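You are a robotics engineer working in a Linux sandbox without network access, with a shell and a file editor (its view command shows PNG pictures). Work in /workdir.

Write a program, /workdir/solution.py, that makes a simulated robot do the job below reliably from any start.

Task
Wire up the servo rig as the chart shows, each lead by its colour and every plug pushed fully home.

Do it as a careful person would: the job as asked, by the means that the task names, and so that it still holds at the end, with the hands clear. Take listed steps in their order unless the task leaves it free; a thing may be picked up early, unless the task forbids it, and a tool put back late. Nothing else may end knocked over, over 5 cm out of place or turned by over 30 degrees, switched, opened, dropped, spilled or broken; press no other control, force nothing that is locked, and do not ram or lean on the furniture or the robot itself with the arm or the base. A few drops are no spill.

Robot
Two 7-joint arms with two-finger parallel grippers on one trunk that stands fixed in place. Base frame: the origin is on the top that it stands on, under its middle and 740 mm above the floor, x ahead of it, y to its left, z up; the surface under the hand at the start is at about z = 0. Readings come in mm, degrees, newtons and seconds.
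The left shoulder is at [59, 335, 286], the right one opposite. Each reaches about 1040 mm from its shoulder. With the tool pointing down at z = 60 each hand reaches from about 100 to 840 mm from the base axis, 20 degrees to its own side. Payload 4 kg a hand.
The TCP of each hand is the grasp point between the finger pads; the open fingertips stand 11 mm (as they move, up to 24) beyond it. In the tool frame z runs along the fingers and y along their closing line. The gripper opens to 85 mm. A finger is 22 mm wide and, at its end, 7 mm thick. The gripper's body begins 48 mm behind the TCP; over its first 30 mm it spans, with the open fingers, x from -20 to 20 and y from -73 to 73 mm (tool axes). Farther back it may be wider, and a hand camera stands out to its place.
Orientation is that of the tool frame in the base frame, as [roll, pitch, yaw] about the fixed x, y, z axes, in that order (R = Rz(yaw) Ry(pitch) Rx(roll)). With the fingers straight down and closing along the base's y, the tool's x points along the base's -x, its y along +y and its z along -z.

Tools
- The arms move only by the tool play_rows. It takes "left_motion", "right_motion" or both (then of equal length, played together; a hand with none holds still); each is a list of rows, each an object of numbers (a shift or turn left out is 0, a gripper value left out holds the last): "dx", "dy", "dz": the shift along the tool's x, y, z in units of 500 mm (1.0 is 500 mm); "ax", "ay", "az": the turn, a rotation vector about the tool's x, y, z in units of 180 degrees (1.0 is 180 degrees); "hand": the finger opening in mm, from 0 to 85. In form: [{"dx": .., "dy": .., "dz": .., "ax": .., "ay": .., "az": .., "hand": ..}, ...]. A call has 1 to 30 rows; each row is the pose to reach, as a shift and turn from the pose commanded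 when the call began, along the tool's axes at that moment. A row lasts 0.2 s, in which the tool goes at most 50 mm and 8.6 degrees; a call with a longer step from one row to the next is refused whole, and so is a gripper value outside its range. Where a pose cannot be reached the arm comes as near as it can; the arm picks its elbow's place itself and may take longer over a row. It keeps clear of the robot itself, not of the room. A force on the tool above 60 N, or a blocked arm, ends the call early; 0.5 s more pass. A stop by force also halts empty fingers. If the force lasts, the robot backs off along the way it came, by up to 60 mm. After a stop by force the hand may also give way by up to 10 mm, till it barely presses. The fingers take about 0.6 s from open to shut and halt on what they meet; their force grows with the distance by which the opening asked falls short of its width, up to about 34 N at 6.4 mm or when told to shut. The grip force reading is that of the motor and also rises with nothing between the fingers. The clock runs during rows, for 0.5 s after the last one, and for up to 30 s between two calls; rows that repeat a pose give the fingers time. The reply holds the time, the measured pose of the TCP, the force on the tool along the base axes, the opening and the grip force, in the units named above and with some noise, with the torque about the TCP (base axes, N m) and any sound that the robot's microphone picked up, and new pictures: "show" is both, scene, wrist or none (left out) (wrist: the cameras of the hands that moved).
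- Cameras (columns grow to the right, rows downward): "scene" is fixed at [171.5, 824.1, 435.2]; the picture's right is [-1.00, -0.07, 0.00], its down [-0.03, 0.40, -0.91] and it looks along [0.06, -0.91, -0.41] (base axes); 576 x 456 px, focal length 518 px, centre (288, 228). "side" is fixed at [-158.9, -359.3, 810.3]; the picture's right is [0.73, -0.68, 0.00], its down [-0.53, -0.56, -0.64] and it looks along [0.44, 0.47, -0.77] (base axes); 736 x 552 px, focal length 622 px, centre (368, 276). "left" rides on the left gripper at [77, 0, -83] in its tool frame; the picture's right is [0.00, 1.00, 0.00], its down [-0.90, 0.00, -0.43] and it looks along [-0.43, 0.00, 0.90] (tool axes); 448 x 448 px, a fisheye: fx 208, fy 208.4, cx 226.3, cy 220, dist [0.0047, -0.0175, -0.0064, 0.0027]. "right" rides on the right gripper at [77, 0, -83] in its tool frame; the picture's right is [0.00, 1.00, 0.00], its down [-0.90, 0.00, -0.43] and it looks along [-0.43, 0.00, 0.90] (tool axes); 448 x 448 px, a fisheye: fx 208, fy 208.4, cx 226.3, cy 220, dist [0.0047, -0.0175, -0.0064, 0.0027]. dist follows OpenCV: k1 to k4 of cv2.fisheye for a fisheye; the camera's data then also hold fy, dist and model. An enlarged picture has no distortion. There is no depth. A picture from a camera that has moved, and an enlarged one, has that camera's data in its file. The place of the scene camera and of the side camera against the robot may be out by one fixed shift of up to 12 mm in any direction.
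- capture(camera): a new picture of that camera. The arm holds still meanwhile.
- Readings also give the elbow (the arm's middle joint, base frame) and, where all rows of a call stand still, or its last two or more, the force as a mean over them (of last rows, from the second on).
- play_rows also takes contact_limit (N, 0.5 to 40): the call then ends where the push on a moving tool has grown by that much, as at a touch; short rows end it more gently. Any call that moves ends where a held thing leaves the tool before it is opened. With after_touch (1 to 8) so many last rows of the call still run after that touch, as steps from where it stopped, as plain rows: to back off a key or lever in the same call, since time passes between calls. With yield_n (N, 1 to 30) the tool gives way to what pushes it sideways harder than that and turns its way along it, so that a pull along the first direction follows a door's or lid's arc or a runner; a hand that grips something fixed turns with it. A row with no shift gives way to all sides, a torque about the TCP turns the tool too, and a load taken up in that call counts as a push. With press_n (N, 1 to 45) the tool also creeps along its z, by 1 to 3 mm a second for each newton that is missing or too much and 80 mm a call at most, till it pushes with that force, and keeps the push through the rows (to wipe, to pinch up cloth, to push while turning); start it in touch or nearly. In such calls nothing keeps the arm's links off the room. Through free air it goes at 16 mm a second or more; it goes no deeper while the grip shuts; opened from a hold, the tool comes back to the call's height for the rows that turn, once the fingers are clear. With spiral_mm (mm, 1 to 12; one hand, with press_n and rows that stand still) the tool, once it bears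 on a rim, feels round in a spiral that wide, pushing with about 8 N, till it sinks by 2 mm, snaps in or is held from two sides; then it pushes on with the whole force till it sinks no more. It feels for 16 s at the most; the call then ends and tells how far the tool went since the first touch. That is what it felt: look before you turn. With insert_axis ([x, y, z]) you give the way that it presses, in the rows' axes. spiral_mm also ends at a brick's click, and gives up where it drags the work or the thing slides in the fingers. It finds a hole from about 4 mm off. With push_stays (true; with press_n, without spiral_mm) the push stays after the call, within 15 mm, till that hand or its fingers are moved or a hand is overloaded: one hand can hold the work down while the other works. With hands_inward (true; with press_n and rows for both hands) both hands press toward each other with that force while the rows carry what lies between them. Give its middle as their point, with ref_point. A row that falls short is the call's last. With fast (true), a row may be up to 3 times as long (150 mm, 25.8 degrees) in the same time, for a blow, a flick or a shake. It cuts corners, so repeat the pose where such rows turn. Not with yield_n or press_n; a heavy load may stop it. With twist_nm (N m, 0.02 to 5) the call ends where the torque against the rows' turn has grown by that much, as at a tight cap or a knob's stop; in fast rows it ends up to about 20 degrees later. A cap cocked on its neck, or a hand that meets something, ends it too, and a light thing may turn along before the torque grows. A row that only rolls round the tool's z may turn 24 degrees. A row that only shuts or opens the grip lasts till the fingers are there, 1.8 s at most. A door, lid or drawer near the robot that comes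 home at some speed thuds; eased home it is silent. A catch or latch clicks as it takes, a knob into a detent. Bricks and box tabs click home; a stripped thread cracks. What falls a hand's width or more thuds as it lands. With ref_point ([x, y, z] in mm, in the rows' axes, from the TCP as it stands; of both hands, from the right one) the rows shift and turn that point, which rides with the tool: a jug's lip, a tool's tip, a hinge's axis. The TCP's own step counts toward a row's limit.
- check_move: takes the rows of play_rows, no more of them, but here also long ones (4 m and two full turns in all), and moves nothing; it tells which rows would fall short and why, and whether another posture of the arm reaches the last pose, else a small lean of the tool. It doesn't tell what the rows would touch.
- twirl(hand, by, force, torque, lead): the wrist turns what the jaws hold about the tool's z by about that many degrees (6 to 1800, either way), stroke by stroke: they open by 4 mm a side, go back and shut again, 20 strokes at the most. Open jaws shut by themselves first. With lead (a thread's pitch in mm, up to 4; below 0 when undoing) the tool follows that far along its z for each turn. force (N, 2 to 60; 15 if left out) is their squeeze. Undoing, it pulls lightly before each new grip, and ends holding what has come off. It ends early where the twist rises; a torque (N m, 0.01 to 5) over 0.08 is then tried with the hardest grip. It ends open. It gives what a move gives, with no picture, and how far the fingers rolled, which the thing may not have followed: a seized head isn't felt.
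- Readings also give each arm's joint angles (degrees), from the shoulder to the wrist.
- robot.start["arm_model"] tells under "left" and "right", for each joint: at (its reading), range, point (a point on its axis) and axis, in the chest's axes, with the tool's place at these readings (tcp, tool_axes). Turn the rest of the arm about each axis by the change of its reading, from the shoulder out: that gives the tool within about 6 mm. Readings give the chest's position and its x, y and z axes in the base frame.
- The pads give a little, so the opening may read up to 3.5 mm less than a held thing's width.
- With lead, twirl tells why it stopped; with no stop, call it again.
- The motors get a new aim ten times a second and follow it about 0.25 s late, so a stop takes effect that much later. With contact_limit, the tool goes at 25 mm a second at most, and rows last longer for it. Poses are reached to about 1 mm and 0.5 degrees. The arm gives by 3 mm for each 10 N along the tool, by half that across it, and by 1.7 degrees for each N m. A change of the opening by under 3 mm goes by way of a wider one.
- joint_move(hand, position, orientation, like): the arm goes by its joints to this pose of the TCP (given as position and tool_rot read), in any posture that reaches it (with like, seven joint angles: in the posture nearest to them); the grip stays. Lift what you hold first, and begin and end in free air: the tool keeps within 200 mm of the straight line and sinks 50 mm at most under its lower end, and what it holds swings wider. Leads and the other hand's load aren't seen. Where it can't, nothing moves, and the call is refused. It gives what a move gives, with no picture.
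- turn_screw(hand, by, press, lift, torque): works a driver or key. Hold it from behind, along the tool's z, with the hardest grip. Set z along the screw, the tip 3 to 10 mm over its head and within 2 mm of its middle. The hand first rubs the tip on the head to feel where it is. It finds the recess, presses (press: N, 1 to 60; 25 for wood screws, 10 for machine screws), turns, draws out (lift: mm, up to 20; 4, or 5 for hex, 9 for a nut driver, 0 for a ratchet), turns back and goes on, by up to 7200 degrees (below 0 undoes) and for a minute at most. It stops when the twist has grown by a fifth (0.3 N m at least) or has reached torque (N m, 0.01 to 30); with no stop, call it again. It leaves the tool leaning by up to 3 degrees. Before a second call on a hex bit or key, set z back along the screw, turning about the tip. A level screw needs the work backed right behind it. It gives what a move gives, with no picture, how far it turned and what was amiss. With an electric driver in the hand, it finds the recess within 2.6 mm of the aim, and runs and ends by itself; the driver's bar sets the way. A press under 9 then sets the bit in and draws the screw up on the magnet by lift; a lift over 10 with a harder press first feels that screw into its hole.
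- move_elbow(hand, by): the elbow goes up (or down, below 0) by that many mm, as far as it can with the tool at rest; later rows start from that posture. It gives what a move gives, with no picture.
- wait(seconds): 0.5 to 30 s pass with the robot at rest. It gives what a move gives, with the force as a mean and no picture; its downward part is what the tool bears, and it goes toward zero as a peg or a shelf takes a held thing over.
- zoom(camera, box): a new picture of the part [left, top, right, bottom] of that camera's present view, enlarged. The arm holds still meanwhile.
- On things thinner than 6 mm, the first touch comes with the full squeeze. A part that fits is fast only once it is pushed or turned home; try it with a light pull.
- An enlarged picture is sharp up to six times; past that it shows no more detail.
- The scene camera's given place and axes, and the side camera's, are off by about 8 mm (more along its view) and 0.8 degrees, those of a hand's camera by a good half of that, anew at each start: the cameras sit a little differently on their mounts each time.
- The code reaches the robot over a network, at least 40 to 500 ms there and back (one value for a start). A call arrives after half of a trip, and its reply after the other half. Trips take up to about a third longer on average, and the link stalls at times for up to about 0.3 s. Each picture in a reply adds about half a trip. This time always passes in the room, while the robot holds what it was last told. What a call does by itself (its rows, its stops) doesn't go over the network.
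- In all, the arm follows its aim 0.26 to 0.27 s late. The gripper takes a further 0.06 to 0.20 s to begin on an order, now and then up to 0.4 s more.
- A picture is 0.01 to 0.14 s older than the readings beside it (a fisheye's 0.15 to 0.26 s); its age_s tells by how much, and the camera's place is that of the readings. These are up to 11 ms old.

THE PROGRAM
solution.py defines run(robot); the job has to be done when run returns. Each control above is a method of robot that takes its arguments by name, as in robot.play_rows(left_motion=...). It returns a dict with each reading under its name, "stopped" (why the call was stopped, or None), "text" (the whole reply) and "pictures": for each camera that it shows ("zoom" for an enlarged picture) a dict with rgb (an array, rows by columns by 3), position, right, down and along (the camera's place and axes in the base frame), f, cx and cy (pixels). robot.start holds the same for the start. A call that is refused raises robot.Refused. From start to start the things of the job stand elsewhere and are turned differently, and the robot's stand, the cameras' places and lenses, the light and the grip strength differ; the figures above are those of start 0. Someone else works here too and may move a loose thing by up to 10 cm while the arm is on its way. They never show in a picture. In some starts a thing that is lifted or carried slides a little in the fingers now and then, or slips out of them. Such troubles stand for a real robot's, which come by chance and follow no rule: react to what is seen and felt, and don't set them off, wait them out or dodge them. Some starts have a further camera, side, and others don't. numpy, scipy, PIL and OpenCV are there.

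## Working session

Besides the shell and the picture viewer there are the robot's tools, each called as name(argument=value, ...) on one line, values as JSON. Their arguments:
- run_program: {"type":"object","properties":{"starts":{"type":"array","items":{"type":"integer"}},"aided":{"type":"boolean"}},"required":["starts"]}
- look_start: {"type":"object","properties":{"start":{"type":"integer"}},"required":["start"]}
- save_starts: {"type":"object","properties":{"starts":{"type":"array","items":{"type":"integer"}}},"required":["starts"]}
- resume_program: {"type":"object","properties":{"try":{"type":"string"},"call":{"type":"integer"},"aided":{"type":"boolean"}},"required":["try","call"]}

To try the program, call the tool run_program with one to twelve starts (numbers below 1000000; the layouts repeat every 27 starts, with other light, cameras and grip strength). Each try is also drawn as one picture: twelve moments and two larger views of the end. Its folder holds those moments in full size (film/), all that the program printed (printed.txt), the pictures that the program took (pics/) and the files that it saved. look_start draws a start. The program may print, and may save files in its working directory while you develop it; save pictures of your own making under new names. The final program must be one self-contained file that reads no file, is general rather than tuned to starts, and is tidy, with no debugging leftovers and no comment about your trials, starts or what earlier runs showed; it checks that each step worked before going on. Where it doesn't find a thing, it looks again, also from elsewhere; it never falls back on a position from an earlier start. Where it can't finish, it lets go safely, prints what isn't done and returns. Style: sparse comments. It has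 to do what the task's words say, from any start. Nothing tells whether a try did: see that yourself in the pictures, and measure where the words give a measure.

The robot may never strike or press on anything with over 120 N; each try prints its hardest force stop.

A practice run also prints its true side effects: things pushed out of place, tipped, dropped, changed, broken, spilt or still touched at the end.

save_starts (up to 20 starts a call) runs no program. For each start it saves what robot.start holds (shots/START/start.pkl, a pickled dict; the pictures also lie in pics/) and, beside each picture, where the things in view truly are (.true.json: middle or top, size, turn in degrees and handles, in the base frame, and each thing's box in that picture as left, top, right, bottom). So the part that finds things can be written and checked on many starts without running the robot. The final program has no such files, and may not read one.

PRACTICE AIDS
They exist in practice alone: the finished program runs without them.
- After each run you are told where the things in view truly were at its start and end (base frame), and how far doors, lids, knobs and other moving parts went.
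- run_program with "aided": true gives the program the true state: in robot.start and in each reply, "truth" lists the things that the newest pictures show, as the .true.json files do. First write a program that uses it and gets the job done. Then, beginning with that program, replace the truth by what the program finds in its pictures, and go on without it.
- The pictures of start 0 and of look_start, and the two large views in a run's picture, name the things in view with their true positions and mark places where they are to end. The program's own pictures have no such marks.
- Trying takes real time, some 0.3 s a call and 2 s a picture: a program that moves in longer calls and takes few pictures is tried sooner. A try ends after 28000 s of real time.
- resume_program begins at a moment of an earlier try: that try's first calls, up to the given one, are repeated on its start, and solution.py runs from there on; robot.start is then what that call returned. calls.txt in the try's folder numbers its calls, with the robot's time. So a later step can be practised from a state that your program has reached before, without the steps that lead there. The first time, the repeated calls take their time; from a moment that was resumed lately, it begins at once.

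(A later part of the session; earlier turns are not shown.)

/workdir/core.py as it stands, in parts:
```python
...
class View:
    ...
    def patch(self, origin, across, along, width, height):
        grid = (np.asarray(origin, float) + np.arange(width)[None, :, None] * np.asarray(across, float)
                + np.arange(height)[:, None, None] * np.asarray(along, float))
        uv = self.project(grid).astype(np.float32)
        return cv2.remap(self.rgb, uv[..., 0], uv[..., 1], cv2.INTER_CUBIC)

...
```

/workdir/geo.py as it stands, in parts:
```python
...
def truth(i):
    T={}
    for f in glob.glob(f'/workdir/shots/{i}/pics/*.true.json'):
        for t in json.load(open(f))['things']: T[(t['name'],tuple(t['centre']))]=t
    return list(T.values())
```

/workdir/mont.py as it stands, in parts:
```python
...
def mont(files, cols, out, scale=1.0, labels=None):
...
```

View /workdir/v/a.png

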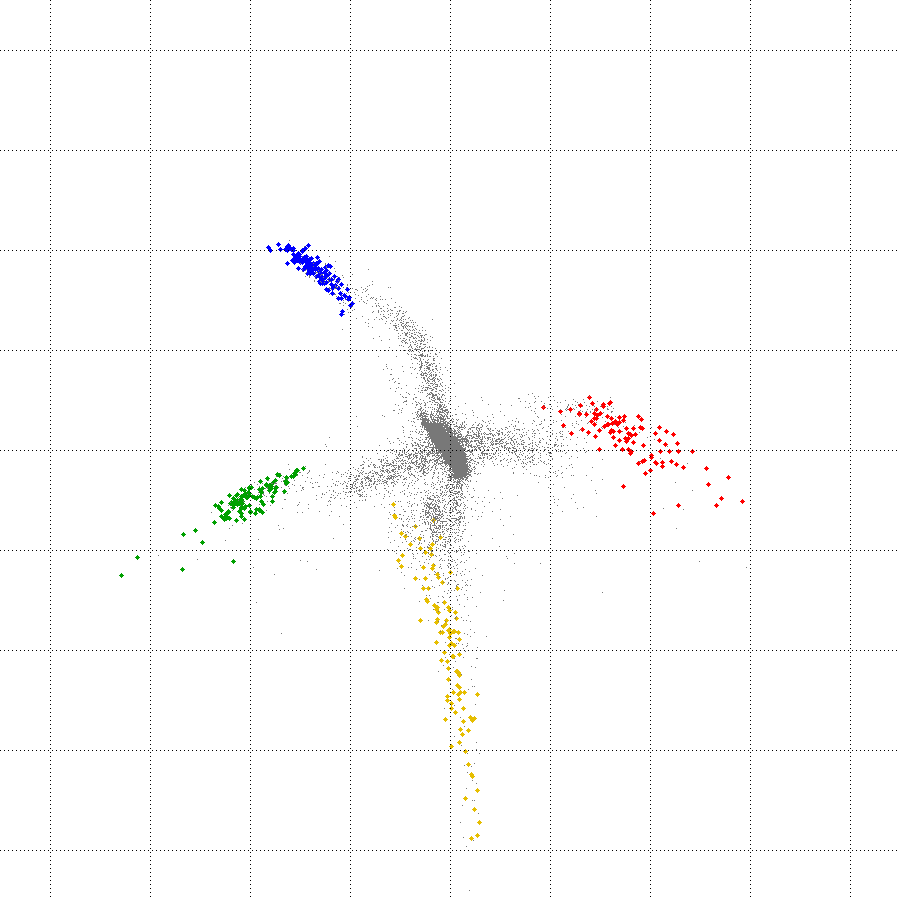

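```bash
cd /workdir; ls; cat core.py
```

```text
aided.py
ba.py
ba2.py
base.py
col.py
core.py
dbg.py
geo.py
kv.py
lg.py
mont.py
ov.py
pics
runs
shots
solution.py
start0
v
import cv2
import numpy as np
from scipy import ndimage
from scipy.optimize import least_squares
from scipy.spatial.transform import Rotation as Rot

DOWN = np.diag([-1.0, 1.0, -1.0])
UP = np.array([0.0, 0.0, 1.0])
SIDE = {'left': 1, 'right': -1}
SOCKETS = {'SERVO': 310, 'POWER': 200, 'DC': 90, 'AUX': 45, 'STICK': 0, 'MOTOR': -45, 'DATA': -90, 'JOYSTICK': -200, 'COMPUTER': -315}
SOCKET_Z = 30.0
RING = 10.0

def tool(yaw=0.0, lean=0.0):
    return Rot.from_euler('yz', [-lean, yaw], degrees=True).as_matrix() @ DOWN

def heading(yaw):
    return np.array([np.cos(np.radians(yaw)), np.sin(np.radians(yaw)), 0.0])

class View:
    def __init__(self, pic, mount=np.zeros(6)):
        self.pic, self.rgb = pic, pic['rgb']
        u, _, vt = np.linalg.svd(np.stack([pic['right'], pic['down'], pic['along']], 1))
        axes = u @ vt
        self.eye = np.asarray(pic['position'], float) + axes @ mount[:3]
        self.axes = axes @ Rot.from_rotvec(mount[3:6], degrees=True).as_matrix()
        self.fisheye = pic.get('model') == 'fisheye'

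    def project(self, points):
        pic = self.pic
        x, y, z = np.moveaxis((np.asarray(points, float) - self.eye) @ self.axes, -1, 0)
        if self.fisheye:
            r = np.hypot(x, y) + 1e-9
            t = np.arctan2(r, z)
            s = t * np.polyval([*pic['dist'][::-1], 1.0], t * t) / r
        else:
            s = 1 / np.maximum(z, 1e-3)
        return np.stack([pic['cx'] - 0.5 + pic['f'] * x * s, pic['cy'] - 0.5 + pic.get('fy', pic['f']) * y * s], -1)

    def patch(self, origin, across, along, width, height):
        grid = (np.asarray(origin, float) + np.arange(width)[None, :, None] * np.asarray(across, float)
                + np.arange(height)[:, None, None] * np.asarray(along, float))
        uv = self.project(grid).astype(np.float32)
        return cv2.remap(self.rgb, uv[..., 0], uv[..., 1], cv2.INTER_CUBIC)

class Arm:
    def __init__(self, cell, name):
        self.cell, self.robot, self.name, self.side = cell, cell.robot, name, SIDE[name]
        self.mount = np.zeros(6)

    def read(self, what):
        return np.array(self.cell.state[f'{self.name}_{what}'], float)

    @property
    def position(self):
        return self.read('position')

    @property
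    def axes(self):
        return Rot.from_euler('xyz', self.read('tool_rot'), degrees=True).as_matrix()

    def play(self, rows, **options):
        self.cell.state = self.robot.play_rows(**{f'{self.name}_motion': rows}, **options)
        if self.cell.state['stopped']: log('   STOP', self.cell.state['stopped'][:90])
        return self.cell.state

    def rows(self, position, axes, hand, step, turn):
        shift = self.axes.T @ (np.asarray(position, float) - self.position)
        spin = Rot.from_matrix(self.axes.T @ axes).as_rotvec(degrees=True)
        n = int(min(28, max(1, np.ceil(np.linalg.norm(shift) / step), np.ceil(np.linalg.norm(spin) / turn))))
        rows = [dict(zip(('dx', 'dy', 'dz', 'ax', 'ay', 'az'), (np.r_[shift / 500, spin / 180] * i / n).tolist()))
                for i in range(1, n + 1)]
        if hand is not None:
            for row in rows:
                row['hand'] = float(hand)
        return rows

    def move(self, position, axes=None, hand=None, step=40.0, turn=8.0, rest=0, **options):
        rows = self.rows(position, self.axes if axes is None else axes, hand, step, turn)
        return self.play(rows + rows[-1:] * rest, **options)

    def grip(self, opening, rest=2):
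        return self.play([{'hand': float(opening)}] * rest)

    def wait(self, seconds=0.5):
        self.cell.state = self.robot.wait(seconds=seconds)
        return self.read('ft_force')

    def look(self):
        pic = self.robot.capture(camera=self.name)['pictures'][self.name]
        self.last = pic
        keep(self, pic)
        return View(pic, self.mount)

    def zoom(self, point, half):
        pic = dict(self.last)
        R = self.axes
        pic.update(position=self.position + R @ CAMERA, right=R[:, 1], down=R @ [-0.903, 0, -0.43], along=R @ [-0.43, 0, 0.903])
        u, v = np.clip(View(pic, self.mount).project(point), half, 448 - half)
        pic = self.robot.zoom(camera=self.name, box=[int(u - half), int(v - half), int(u + half), int(v + half)])['pictures']['zoom']
        keep(self, pic)
        return View(pic, self.mount)
CAMERA = np.array([77.0, 0, -83])

class Cell:
    def __init__(self, robot):
        self.robot, self.state = robot, robot.start
        self.arms = {name: Arm(self, name) for name in SIDE}

def refine_ring(view, centre):
    grey = view.rgb.min(2).astype(np.float32)
    angle = np.linspace(0, 2 * np.pi, 48, endpoint=False)
    radii = np.arange(7, 14.01, 0.1)
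    spokes = np.stack([0 * angle, np.cos(angle), np.sin(angle)], 1)
    basis = np.stack([1 + 0 * angle, np.cos(angle), np.sin(angle), np.cos(2 * angle), np.sin(2 * angle)], 1)
    for _ in range(3):
        uv = view.project(centre + spokes[:, None] * radii[None, :, None])
        if uv.min() < 1 or uv.max() > 446:
            return None
        profile = ndimage.map_coordinates(grey, [uv[..., 1], uv[..., 0]], order=1)
        edge = radii[ndimage.gaussian_filter1d(profile, 5, axis=1, order=1).argmin(1)]
        weight = np.ones(len(angle))
        for _ in range(4):
            fit = np.linalg.lstsq(basis * weight[:, None], edge * weight, rcond=None)[0]
            miss = edge - basis @ fit
            weight = 1 / np.sqrt(1 + (miss / 0.3) ** 2)
        centre = centre + [0, fit[1], fit[2]]
    return centre if np.sqrt(np.mean(miss ** 2)) < 0.45 and abs(fit[0] - RING) < 1.5 else None

def find_rings(view, front, middle):
    span, rise = 420, 30
    grey = view.patch([front, middle + span, SOCKET_Z + rise], [0, -1, 0], [0, 0, -1], 2 * span, 2 * rise).min(2)
    r = np.hypot(*np.mgrid[-13:14, -13:14])
    ring = cv2.GaussianBlur(((r < RING) & (r > 2.5)).astype(np.float32), (0, 0), 1.0)
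    score = cv2.matchTemplate(grey.astype(np.float32), ring, cv2.TM_CCOEFF_NORMED)
    peaks = np.argwhere((score == ndimage.maximum_filter(score, 15)) & (score > 0.55))
    found = [refine_ring(view, np.array([front, middle + span - j - 13, SOCKET_Z + rise - i - 13], float)) for i, j in peaks]
    return np.array([c for c in found if c is not None]).reshape(-1, 3)

def find_controller(views):
    best = None
    for view in views:
        r, g, b = np.moveaxis(view.patch([700, 450, 58], [0, -2, 0], [-2, 0, 0], 450, 200).astype(np.float32), -1, 0)
        mask = ((r > 1.9 * g) & (r > 1.9 * b) & (g < 1.35 * b + 8) & (r > 40)).astype(np.uint8)
        n, _, stats, centres = cv2.connectedComponentsWithStats(cv2.morphologyEx(mask, cv2.MORPH_OPEN, np.ones((7, 7), np.uint8)))
        if n > 1:
            k = 1 + np.argmax(stats[1:, 4])
            if best is None or stats[k, 4] > best[0]:
                best = stats[k, 4], 700 - 2 * centres[k, 1] - 35, 450 - 2 * centres[k, 0]
    return best[1:]

def calibrate(arm, front, middle):
    nominal = np.array(list(SOCKETS.values()), float)
    seen = []
    for back, across, z, yaw, lean in [(90, 0, 160, 0, 25), (90, -40, 110, -35, 15), (100, 60, 110, 90, 0), (60, 200, 150, 0, 20)]:
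        arm.move([front - back, middle + arm.side * across, z], tool(arm.side * yaw, lean), hand=85, rest=2)
        view = arm.look()
        rings = find_rings(view, front, middle)
        if len(rings):
            seen.append((view.pic, view.project(rings), np.abs(nominal + middle - rings[:, 1:2]).argmin(1)))
    def places(x):
        return np.stack([front + x[6] + 0 * nominal, middle + x[7] + nominal, SOCKET_Z + 0 * nominal], 1)
    def misfit(x):
        return np.concatenate([(View(pic, x[:6]).project(places(x)[ids]) - uv).ravel() for pic, uv, ids in seen] + [x[:3] / 50, x[3:6] / 5])
    fit = least_squares(misfit, np.zeros(8), loss='soft_l1', f_scale=0.2)
    arm.mount = fit.x[:6]
    arm.sockets = dict(zip(SOCKETS, places(fit.x)))
    log(arm.name, 'mount', fit.x.round(2), 'rms', np.sqrt(np.mean(fit.fun ** 2)).round(3), [len(s[2]) for s in seen], arm.sockets['STICK'])
```

```bash
cd /workdir; cat dbg.py aided.py; cat geo.py ov.py kv.py lg.py mont.py; ls runs; ls runs/008_start0 | head -30
```

```text
import pickle
np.set_printoptions(precision=2, suppress=True, linewidth=200)
_n = [0]
def log(*a):
    with open('log.txt', 'a') as f: print(*a, file=f)
def keep(arm, pic):
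    _n[0] += 1
    st = {k: v for k, v in arm.cell.state.items() if k != 'pictures'}
    pickle.dump(dict(pic=pic, mount=arm.mount, arm=arm.name, state=st), open(f'k{_n[0]:03d}.pkl', 'wb'))
    log(f'[k{_n[0]:03d}]', arm.name, 'fisheye' if 'model' in pic else 'zoom')
def truth(robot):
    r = robot.capture(camera='scene')
    return [t for t in r['truth'] if 'plug' in t['name']]
def st(a, tag):
    s = a.cell.state
    log(tag, a.position, a.read('tool_rot'), 'F', a.read('ft_force'), 'T', a.read('ft_torque'), a.read('opening'), a.read('grip_force'), {k: v for k, v in s.items() if not k.startswith(('left', 'right', 'chest')) and k not in ('text', 'pictures', 'truth', 'stopped', 'clock') and not k.startswith('stopped')} or '')
CHART = {'blue': ('COMPUTER', 'DATA'), 'green': ('SERVO', 'MOTOR'), 'red': ('POWER', 'DC'), 'yellow': ('JOYSTICK', 'STICK')}
PIN = {'blue': 10, 'green': 15, 'red': 10, 'yellow': 15}
def wrap(a): return (a + 180) % 360 - 180
def stow(a):
    a.move([330, a.side*330, 260], tool(a.side*20))
    a.cell.state = a.robot.joint_move(hand=a.name, position=[230, a.side*600, 140], orientation=[180, 0, 180+a.side*75], like=[-58, 18, 0, 127, 0, 35, 163])
    log('stow', a.position, a.read('joint angles'))
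def park(a):
    a.move([340, a.side*330, 140], tool(a.side*20), hand=85)
    a.move([230, a.side*600, 140], tool(a.side*75))
    log('park', a.position, a.read('joint angles'))
def unpark(a):
    a.move([340, a.side*330, 140], tool(a.side*20))
def plugs(robot, a, colour=None):
    r = robot.capture(camera=a.name); a.last = r['pictures'][a.name]
    a.cell.state = dict(a.cell.state, truth=r['truth'])
    keep(a, a.last)
    return [t for t in r['truth'] if 'plug' in t['name'] and (colour is None or colour in t['name'])]
def run(robot):
    cell = Cell(robot); L, R = cell.arms['left'], cell.arms['right']
    front, middle = find_controller([View(robot.start['pictures'][h]) for h in SIDE])
    stow(R); stow(L)
    for a, colours in [(R, ['blue']), (L, ['green', 'red']), (R, ['yellow'])]:
        unpark(a)
        if not hasattr(a, 'sockets'): calibrate(a, front, middle)
        for colour in colours:
            for sock in CHART[colour][::-1]:
                s = a.sockets[sock]
                a.move([front - 110, middle, 190], tool(0), hand=85, rest=1)
                P = plugs(robot, a)
                log(colour, sock, ' '.join(f"{t['name'][0]}{[int(x) for x in t['centre']]}/{t['yaw']:.0f},{t['tilt']}" for t in P))
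                P = [t for t in P if colour in t['name'] and t['centre'][2] < 25]
                if not P: continue
                T = min(P, key=lambda t: np.linalg.norm(np.array(t['centre']) - s))
                for k in range(3):
                    yaw = wrap(T['yaw'] + 90); d = heading(yaw); pin = PIN[colour]
                    c = np.array(T['centre']) + d * (T['size'][2] / 2 - pin - 16)
                    if yaw * a.side < -90: yaw += a.side * 360
                    if abs(yaw) > 150 and k == 0: a.move([c[0], c[1], 150], tool(yaw / 2))
                    a.move([c[0] + 25 * d[0], c[1] + 25 * d[1], 90], tool(yaw), rest=1)
                    P = plugs(robot, a, colour)
                    T2 = min(P, key=lambda t: np.linalg.norm(np.array(t['centre']) - T['centre']))
                    moved = np.linalg.norm(np.array(T2['centre']) - T['centre']); T = T2
                    if moved < 2: break
                    log('MOVED', moved)
                a.zoom(c, 55)
                a.move([c[0], c[1], 42], tool(yaw), hand=26 + 4 * (colour == 'blue'), rest=1); st(a, ' above'); log(' want', c, yaw, a.read('joint angles'))
                a.move([c[0], c[1], 24.8], tool(yaw), step=5, contact_limit=6); st(a, ' down')
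                a.grip(0); st(a, ' grip')
                gz = a.position[2] - 7
                a.zoom(c + d * 3, 38)
                a.move([c[0], c[1], 110], tool(yaw), step=20); st(a, ' up')
                if abs(yaw) > 150: a.move([(c[0] + s[0] - 80) / 2, (c[1] + s[1]) / 2, 110], tool(yaw / 2), step=25)
                a.move([s[0] - 80, s[1], 110], tool(0), step=25); st(a, ' over')
                tgt = np.array([s[0] - 16 - pin - 5, s[1], s[2] + gz])
                a.move(tgt - [40, 0, 0], tool(0), step=20, rest=1); st(a, ' pre')
                plugs(robot, a)
                a.zoom(a.position + [3, 0, -gz], 38)
                a.move(tgt, tool(0), step=15, rest=1)
                a.move(tgt, tool(0), rest=1); st(a, ' pre')
                P = plugs(robot, a, colour); log(' held', [(np.array(t['centre']) - a.position, t['yaw'], t['tilt']) for t in P])
                a.zoom(s - [15, 0, 0], 38)
                a.move(a.position + [pin + 5 + 14, 0, 0], step=2, contact_limit=20); st(a, ' push')
                if a.position[0] < s[0] - 19:
                    a.play([{}] * 5, press_n=20, spiral_mm=4, insert_axis=[-1, 0, 0]); st(a, ' spiral')
                a.grip(28); st(a, ' open')
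                a.move(a.position + [-3, 0, 30], rest=1); a.zoom(s - [10, 0, 0], 45)
                a.move([s[0] - 60, s[1], 140])
        a.move([front - 110, middle, 190], tool(0), hand=85, rest=1); plugs(robot, a)
        park(a)
import numpy as np, cv2, pickle, json, glob
def project(pic, P):
    P=np.asarray(P,float); d=P-pic['position']
    x,y,z=d@pic['right'],d@pic['down'],d@pic['along']
    if pic.get('model')=='fisheye':
        r=np.hypot(x,y)+1e-9; t=np.arctan2(r,z); k=pic['dist']; t2=t*t
        s=t*(1+t2*(k[0]+t2*(k[1]+t2*(k[2]+t2*k[3]))))/r
        return np.stack([pic['cx']+pic['f']*x*s,pic['cy']+pic['fy']*y*s],-1)
    return np.stack([pic['cx']+pic['f']*x/z,pic['cy']+pic['f']*y/z],-1)
def rectify(pic,o,u,v,w,h):
    g=np.asarray(o,float)+np.arange(w)[None,:,None]*np.asarray(u,float)+np.arange(h)[:,None,None]*np.asarray(v,float)
    m=project(pic,g).astype(np.float32)
    return cv2.remap(pic['rgb'],m[...,0],m[...,1],cv2.INTER_CUBIC)
def truth(i):
    T={}
    for f in glob.glob(f'/workdir/shots/{i}/pics/*.true.json'):
        for t in json.load(open(f))['things']: T[(t['name'],tuple(t['centre']))]=t
    return list(T.values())
import sys,pickle,glob,cv2,numpy as np
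from mont import mont
from core import View
ims=[];lab=[]
for run in sys.argv[3:]:
    d=sorted(glob.glob(f'runs/*{run}'))[-1]
    for f in sorted(glob.glob(d+'/k*.pkl')):
        k=pickle.load(open(f,'rb')); p=k['state'][k['arm']+'_position']
        if 'model' in k['pic'] and p[2]>175:
            s=float(sys.argv[2])
            a=View(k['pic'],k['mount']).patch([530,450,7],[0,-s,0],[-s,0,0],int(900/s),int(470/s))
            ims.append(a[...,::-1].copy()); lab.append(run[-7:]+' '+f[-7:-4])
mont(ims,int(sys.argv[1]),'v/a.png',1,lab)
import sys,pickle,glob,cv2
from mont import mont
d=sys.argv[1]; d=d if '/' in d else sorted(glob.glob(f'runs/*{d}*'))[-1]
ims=[];lab=[]
for k in sys.argv[4:]:
    if k.endswith('png'): ims.append(cv2.imread(d+'/'+k))
    else: ims.append(pickle.load(open(f'{d}/k{int(k):03d}.pkl','rb'))['pic']['rgb'][::-1,::-1,::-1].copy())
    lab.append(k)
mont(ims,int(sys.argv[2]),'v/a.png',float(sys.argv[3]),lab)
import sys,re,glob
d=sorted(glob.glob(f'runs/*{sys.argv[1]}'))[-1]
k=''
for l in open(d+'/log.txt'):
    l=l.rstrip()
    m=re.match(r'\[k(\d+)\]',l)
    if m: k=m.group(1); continue
    if re.match(r' (pre|up|over|above|open|want)|stow|park|   STOP.*changed by as much',l) and 'heard' not in l: continue
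    l=re.sub(r' T \[.*?\]','',l); l=re.sub(r'\] \[[^\]]*\] F','] F',l); l=re.sub(r' +',' ',l).replace('array','').replace('[ ','[')
    print(k,l[:230])
import sys, cv2, numpy as np
def mont(files, cols, out, scale=1.0, labels=None):
    ims=[cv2.imread(f) if isinstance(f,str) else f for f in files]
    ims=[i if i is not None else np.zeros((10,10,3),np.uint8) for i in ims]
    ims=[cv2.resize(i,None,fx=scale,fy=scale,interpolation=cv2.INTER_AREA if scale<1 else cv2.INTER_CUBIC) for i in ims]
    h=max(i.shape[0] for i in ims); w=max(i.shape[1] for i in ims)
    rows=(len(ims)+cols-1)//cols
    M=np.zeros((rows*h,cols*w,3),np.uint8)
    for k,i in enumerate(ims):
        r,c=divmod(k,cols); M[r*h:r*h+i.shape[0],c*w:c*w+i.shape[1]]=i
        if labels: cv2.putText(M,str(labels[k]),(c*w+4,r*h+16),0,0.5,(0,255,255),1,cv2.LINE_AA)
    cv2.imwrite(out,M)
if __name__=='__main__':
    out=sys.argv[1]; cols=int(sys.argv[2]); sc=float(sys.argv[3]); fs=sys.argv[4:]
    mont(fs,cols,out,sc,[f[-24:] for f in fs])
003_start0
004_start0
004_start18
004_start25
004_start8
005_start0
006_start0
007_start0
008_start0
008_start25
008_start4
008_start8
calls.txt
film
film.png
k001.pkl
k002.pkl
k003.pkl
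k004.pkl
k005.pkl
k006.pkl
k007.pkl
k008.pkl
k009.pkl
k010.pkl
k011.pkl
k012.pkl
k013.pkl
k014.pkl
k015.pkl
k016.pkl
k017.pkl
k018.pkl
k019.pkl
k020.pkl
k021.pkl
k022.pkl
k023.pkl
k024.pkl
k025.pkl
k026.pkl
k027.pkl
```

View /workdir/start0/pics/000_side.png

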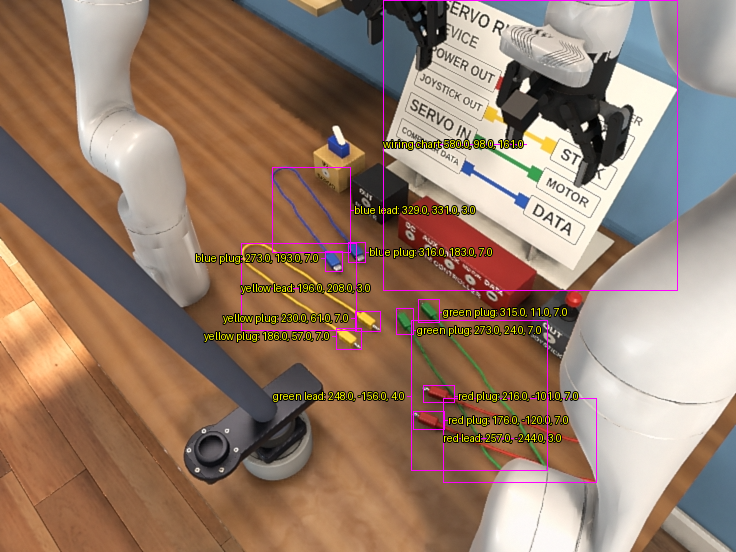

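```bash
cd /workdir; python ov.py 3 1.6 008_start0; ls v; ls runs/008_start0/film; cat runs/008_start0/printed.txt | tail -20
```

```text
a.png
00_0s.png
01_17s.png
02_37s.png
03_63s.png
04_81s.png
05_98s.png
06_116s.png
07_141s.png
08_172s.png
09_213s.png
10_253s.png
11_285s.png
```

View /workdir/v/a.png

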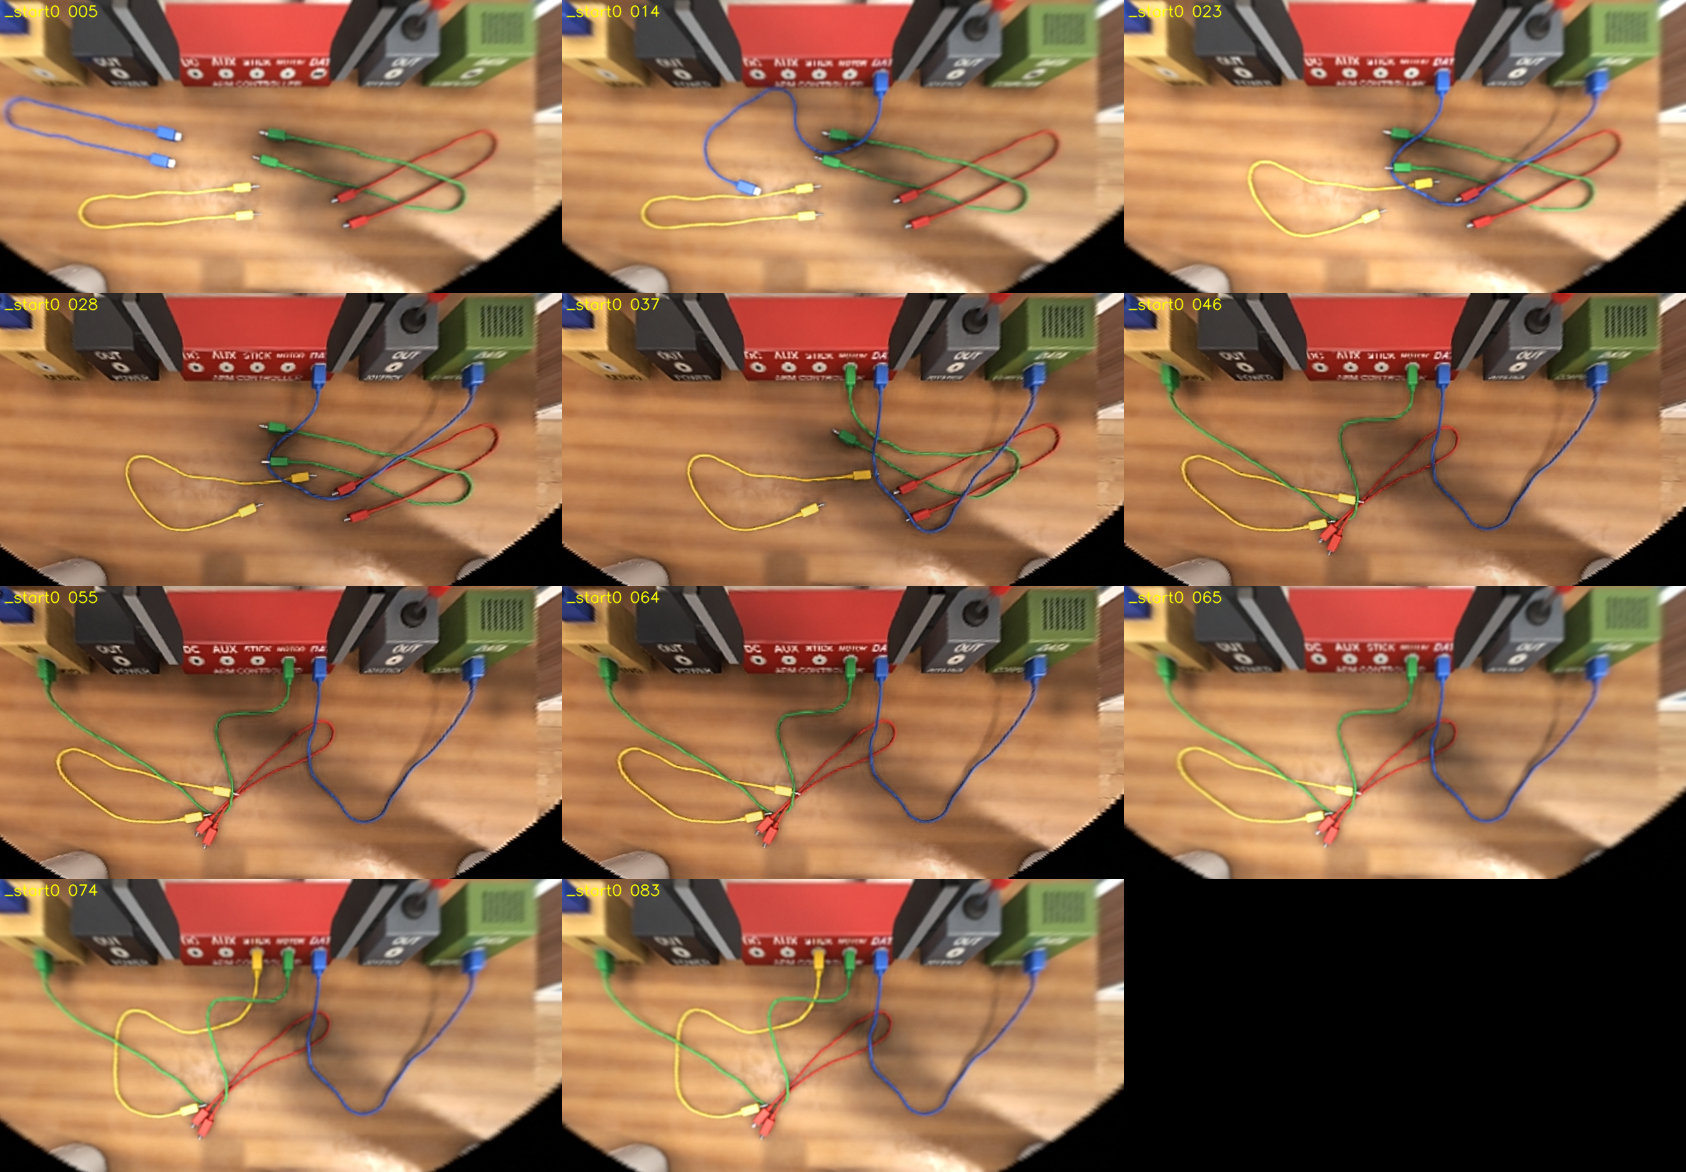

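```bash
cd /workdir; cat > lay.py <<'E'
import sys,pickle,cv2,numpy as np
from mont import mont
from core import View
from geo import truth
ims=[];lab=[]
s=2.0
for i in range(27):
    S=pickle.load(open(f'shots/{i}/start.pkl','rb'))
    a=[View(S['pictures'][h]).patch([480,540,5],[0,-s,0],[-s,0,0],int(1080/s),int(400/s)) for h in('left','right')]
    im=a[0].copy(); im[:,270:]=a[1][:,270:]
    im=im[...,::-1].copy()
    for t in truth(i):
        if 'plug' in t['name']:
            c=t['centre']; u,v=int((540-c[1])/s),int((480-c[0])/s)
            cv2.circle(im,(u,v),2,(255,255,255),-1)
    ims.append(im);lab.append(i)
mont(ims,3,'v/a.png',1,lab)
E
python lay.py
```

```text
(no output)
```

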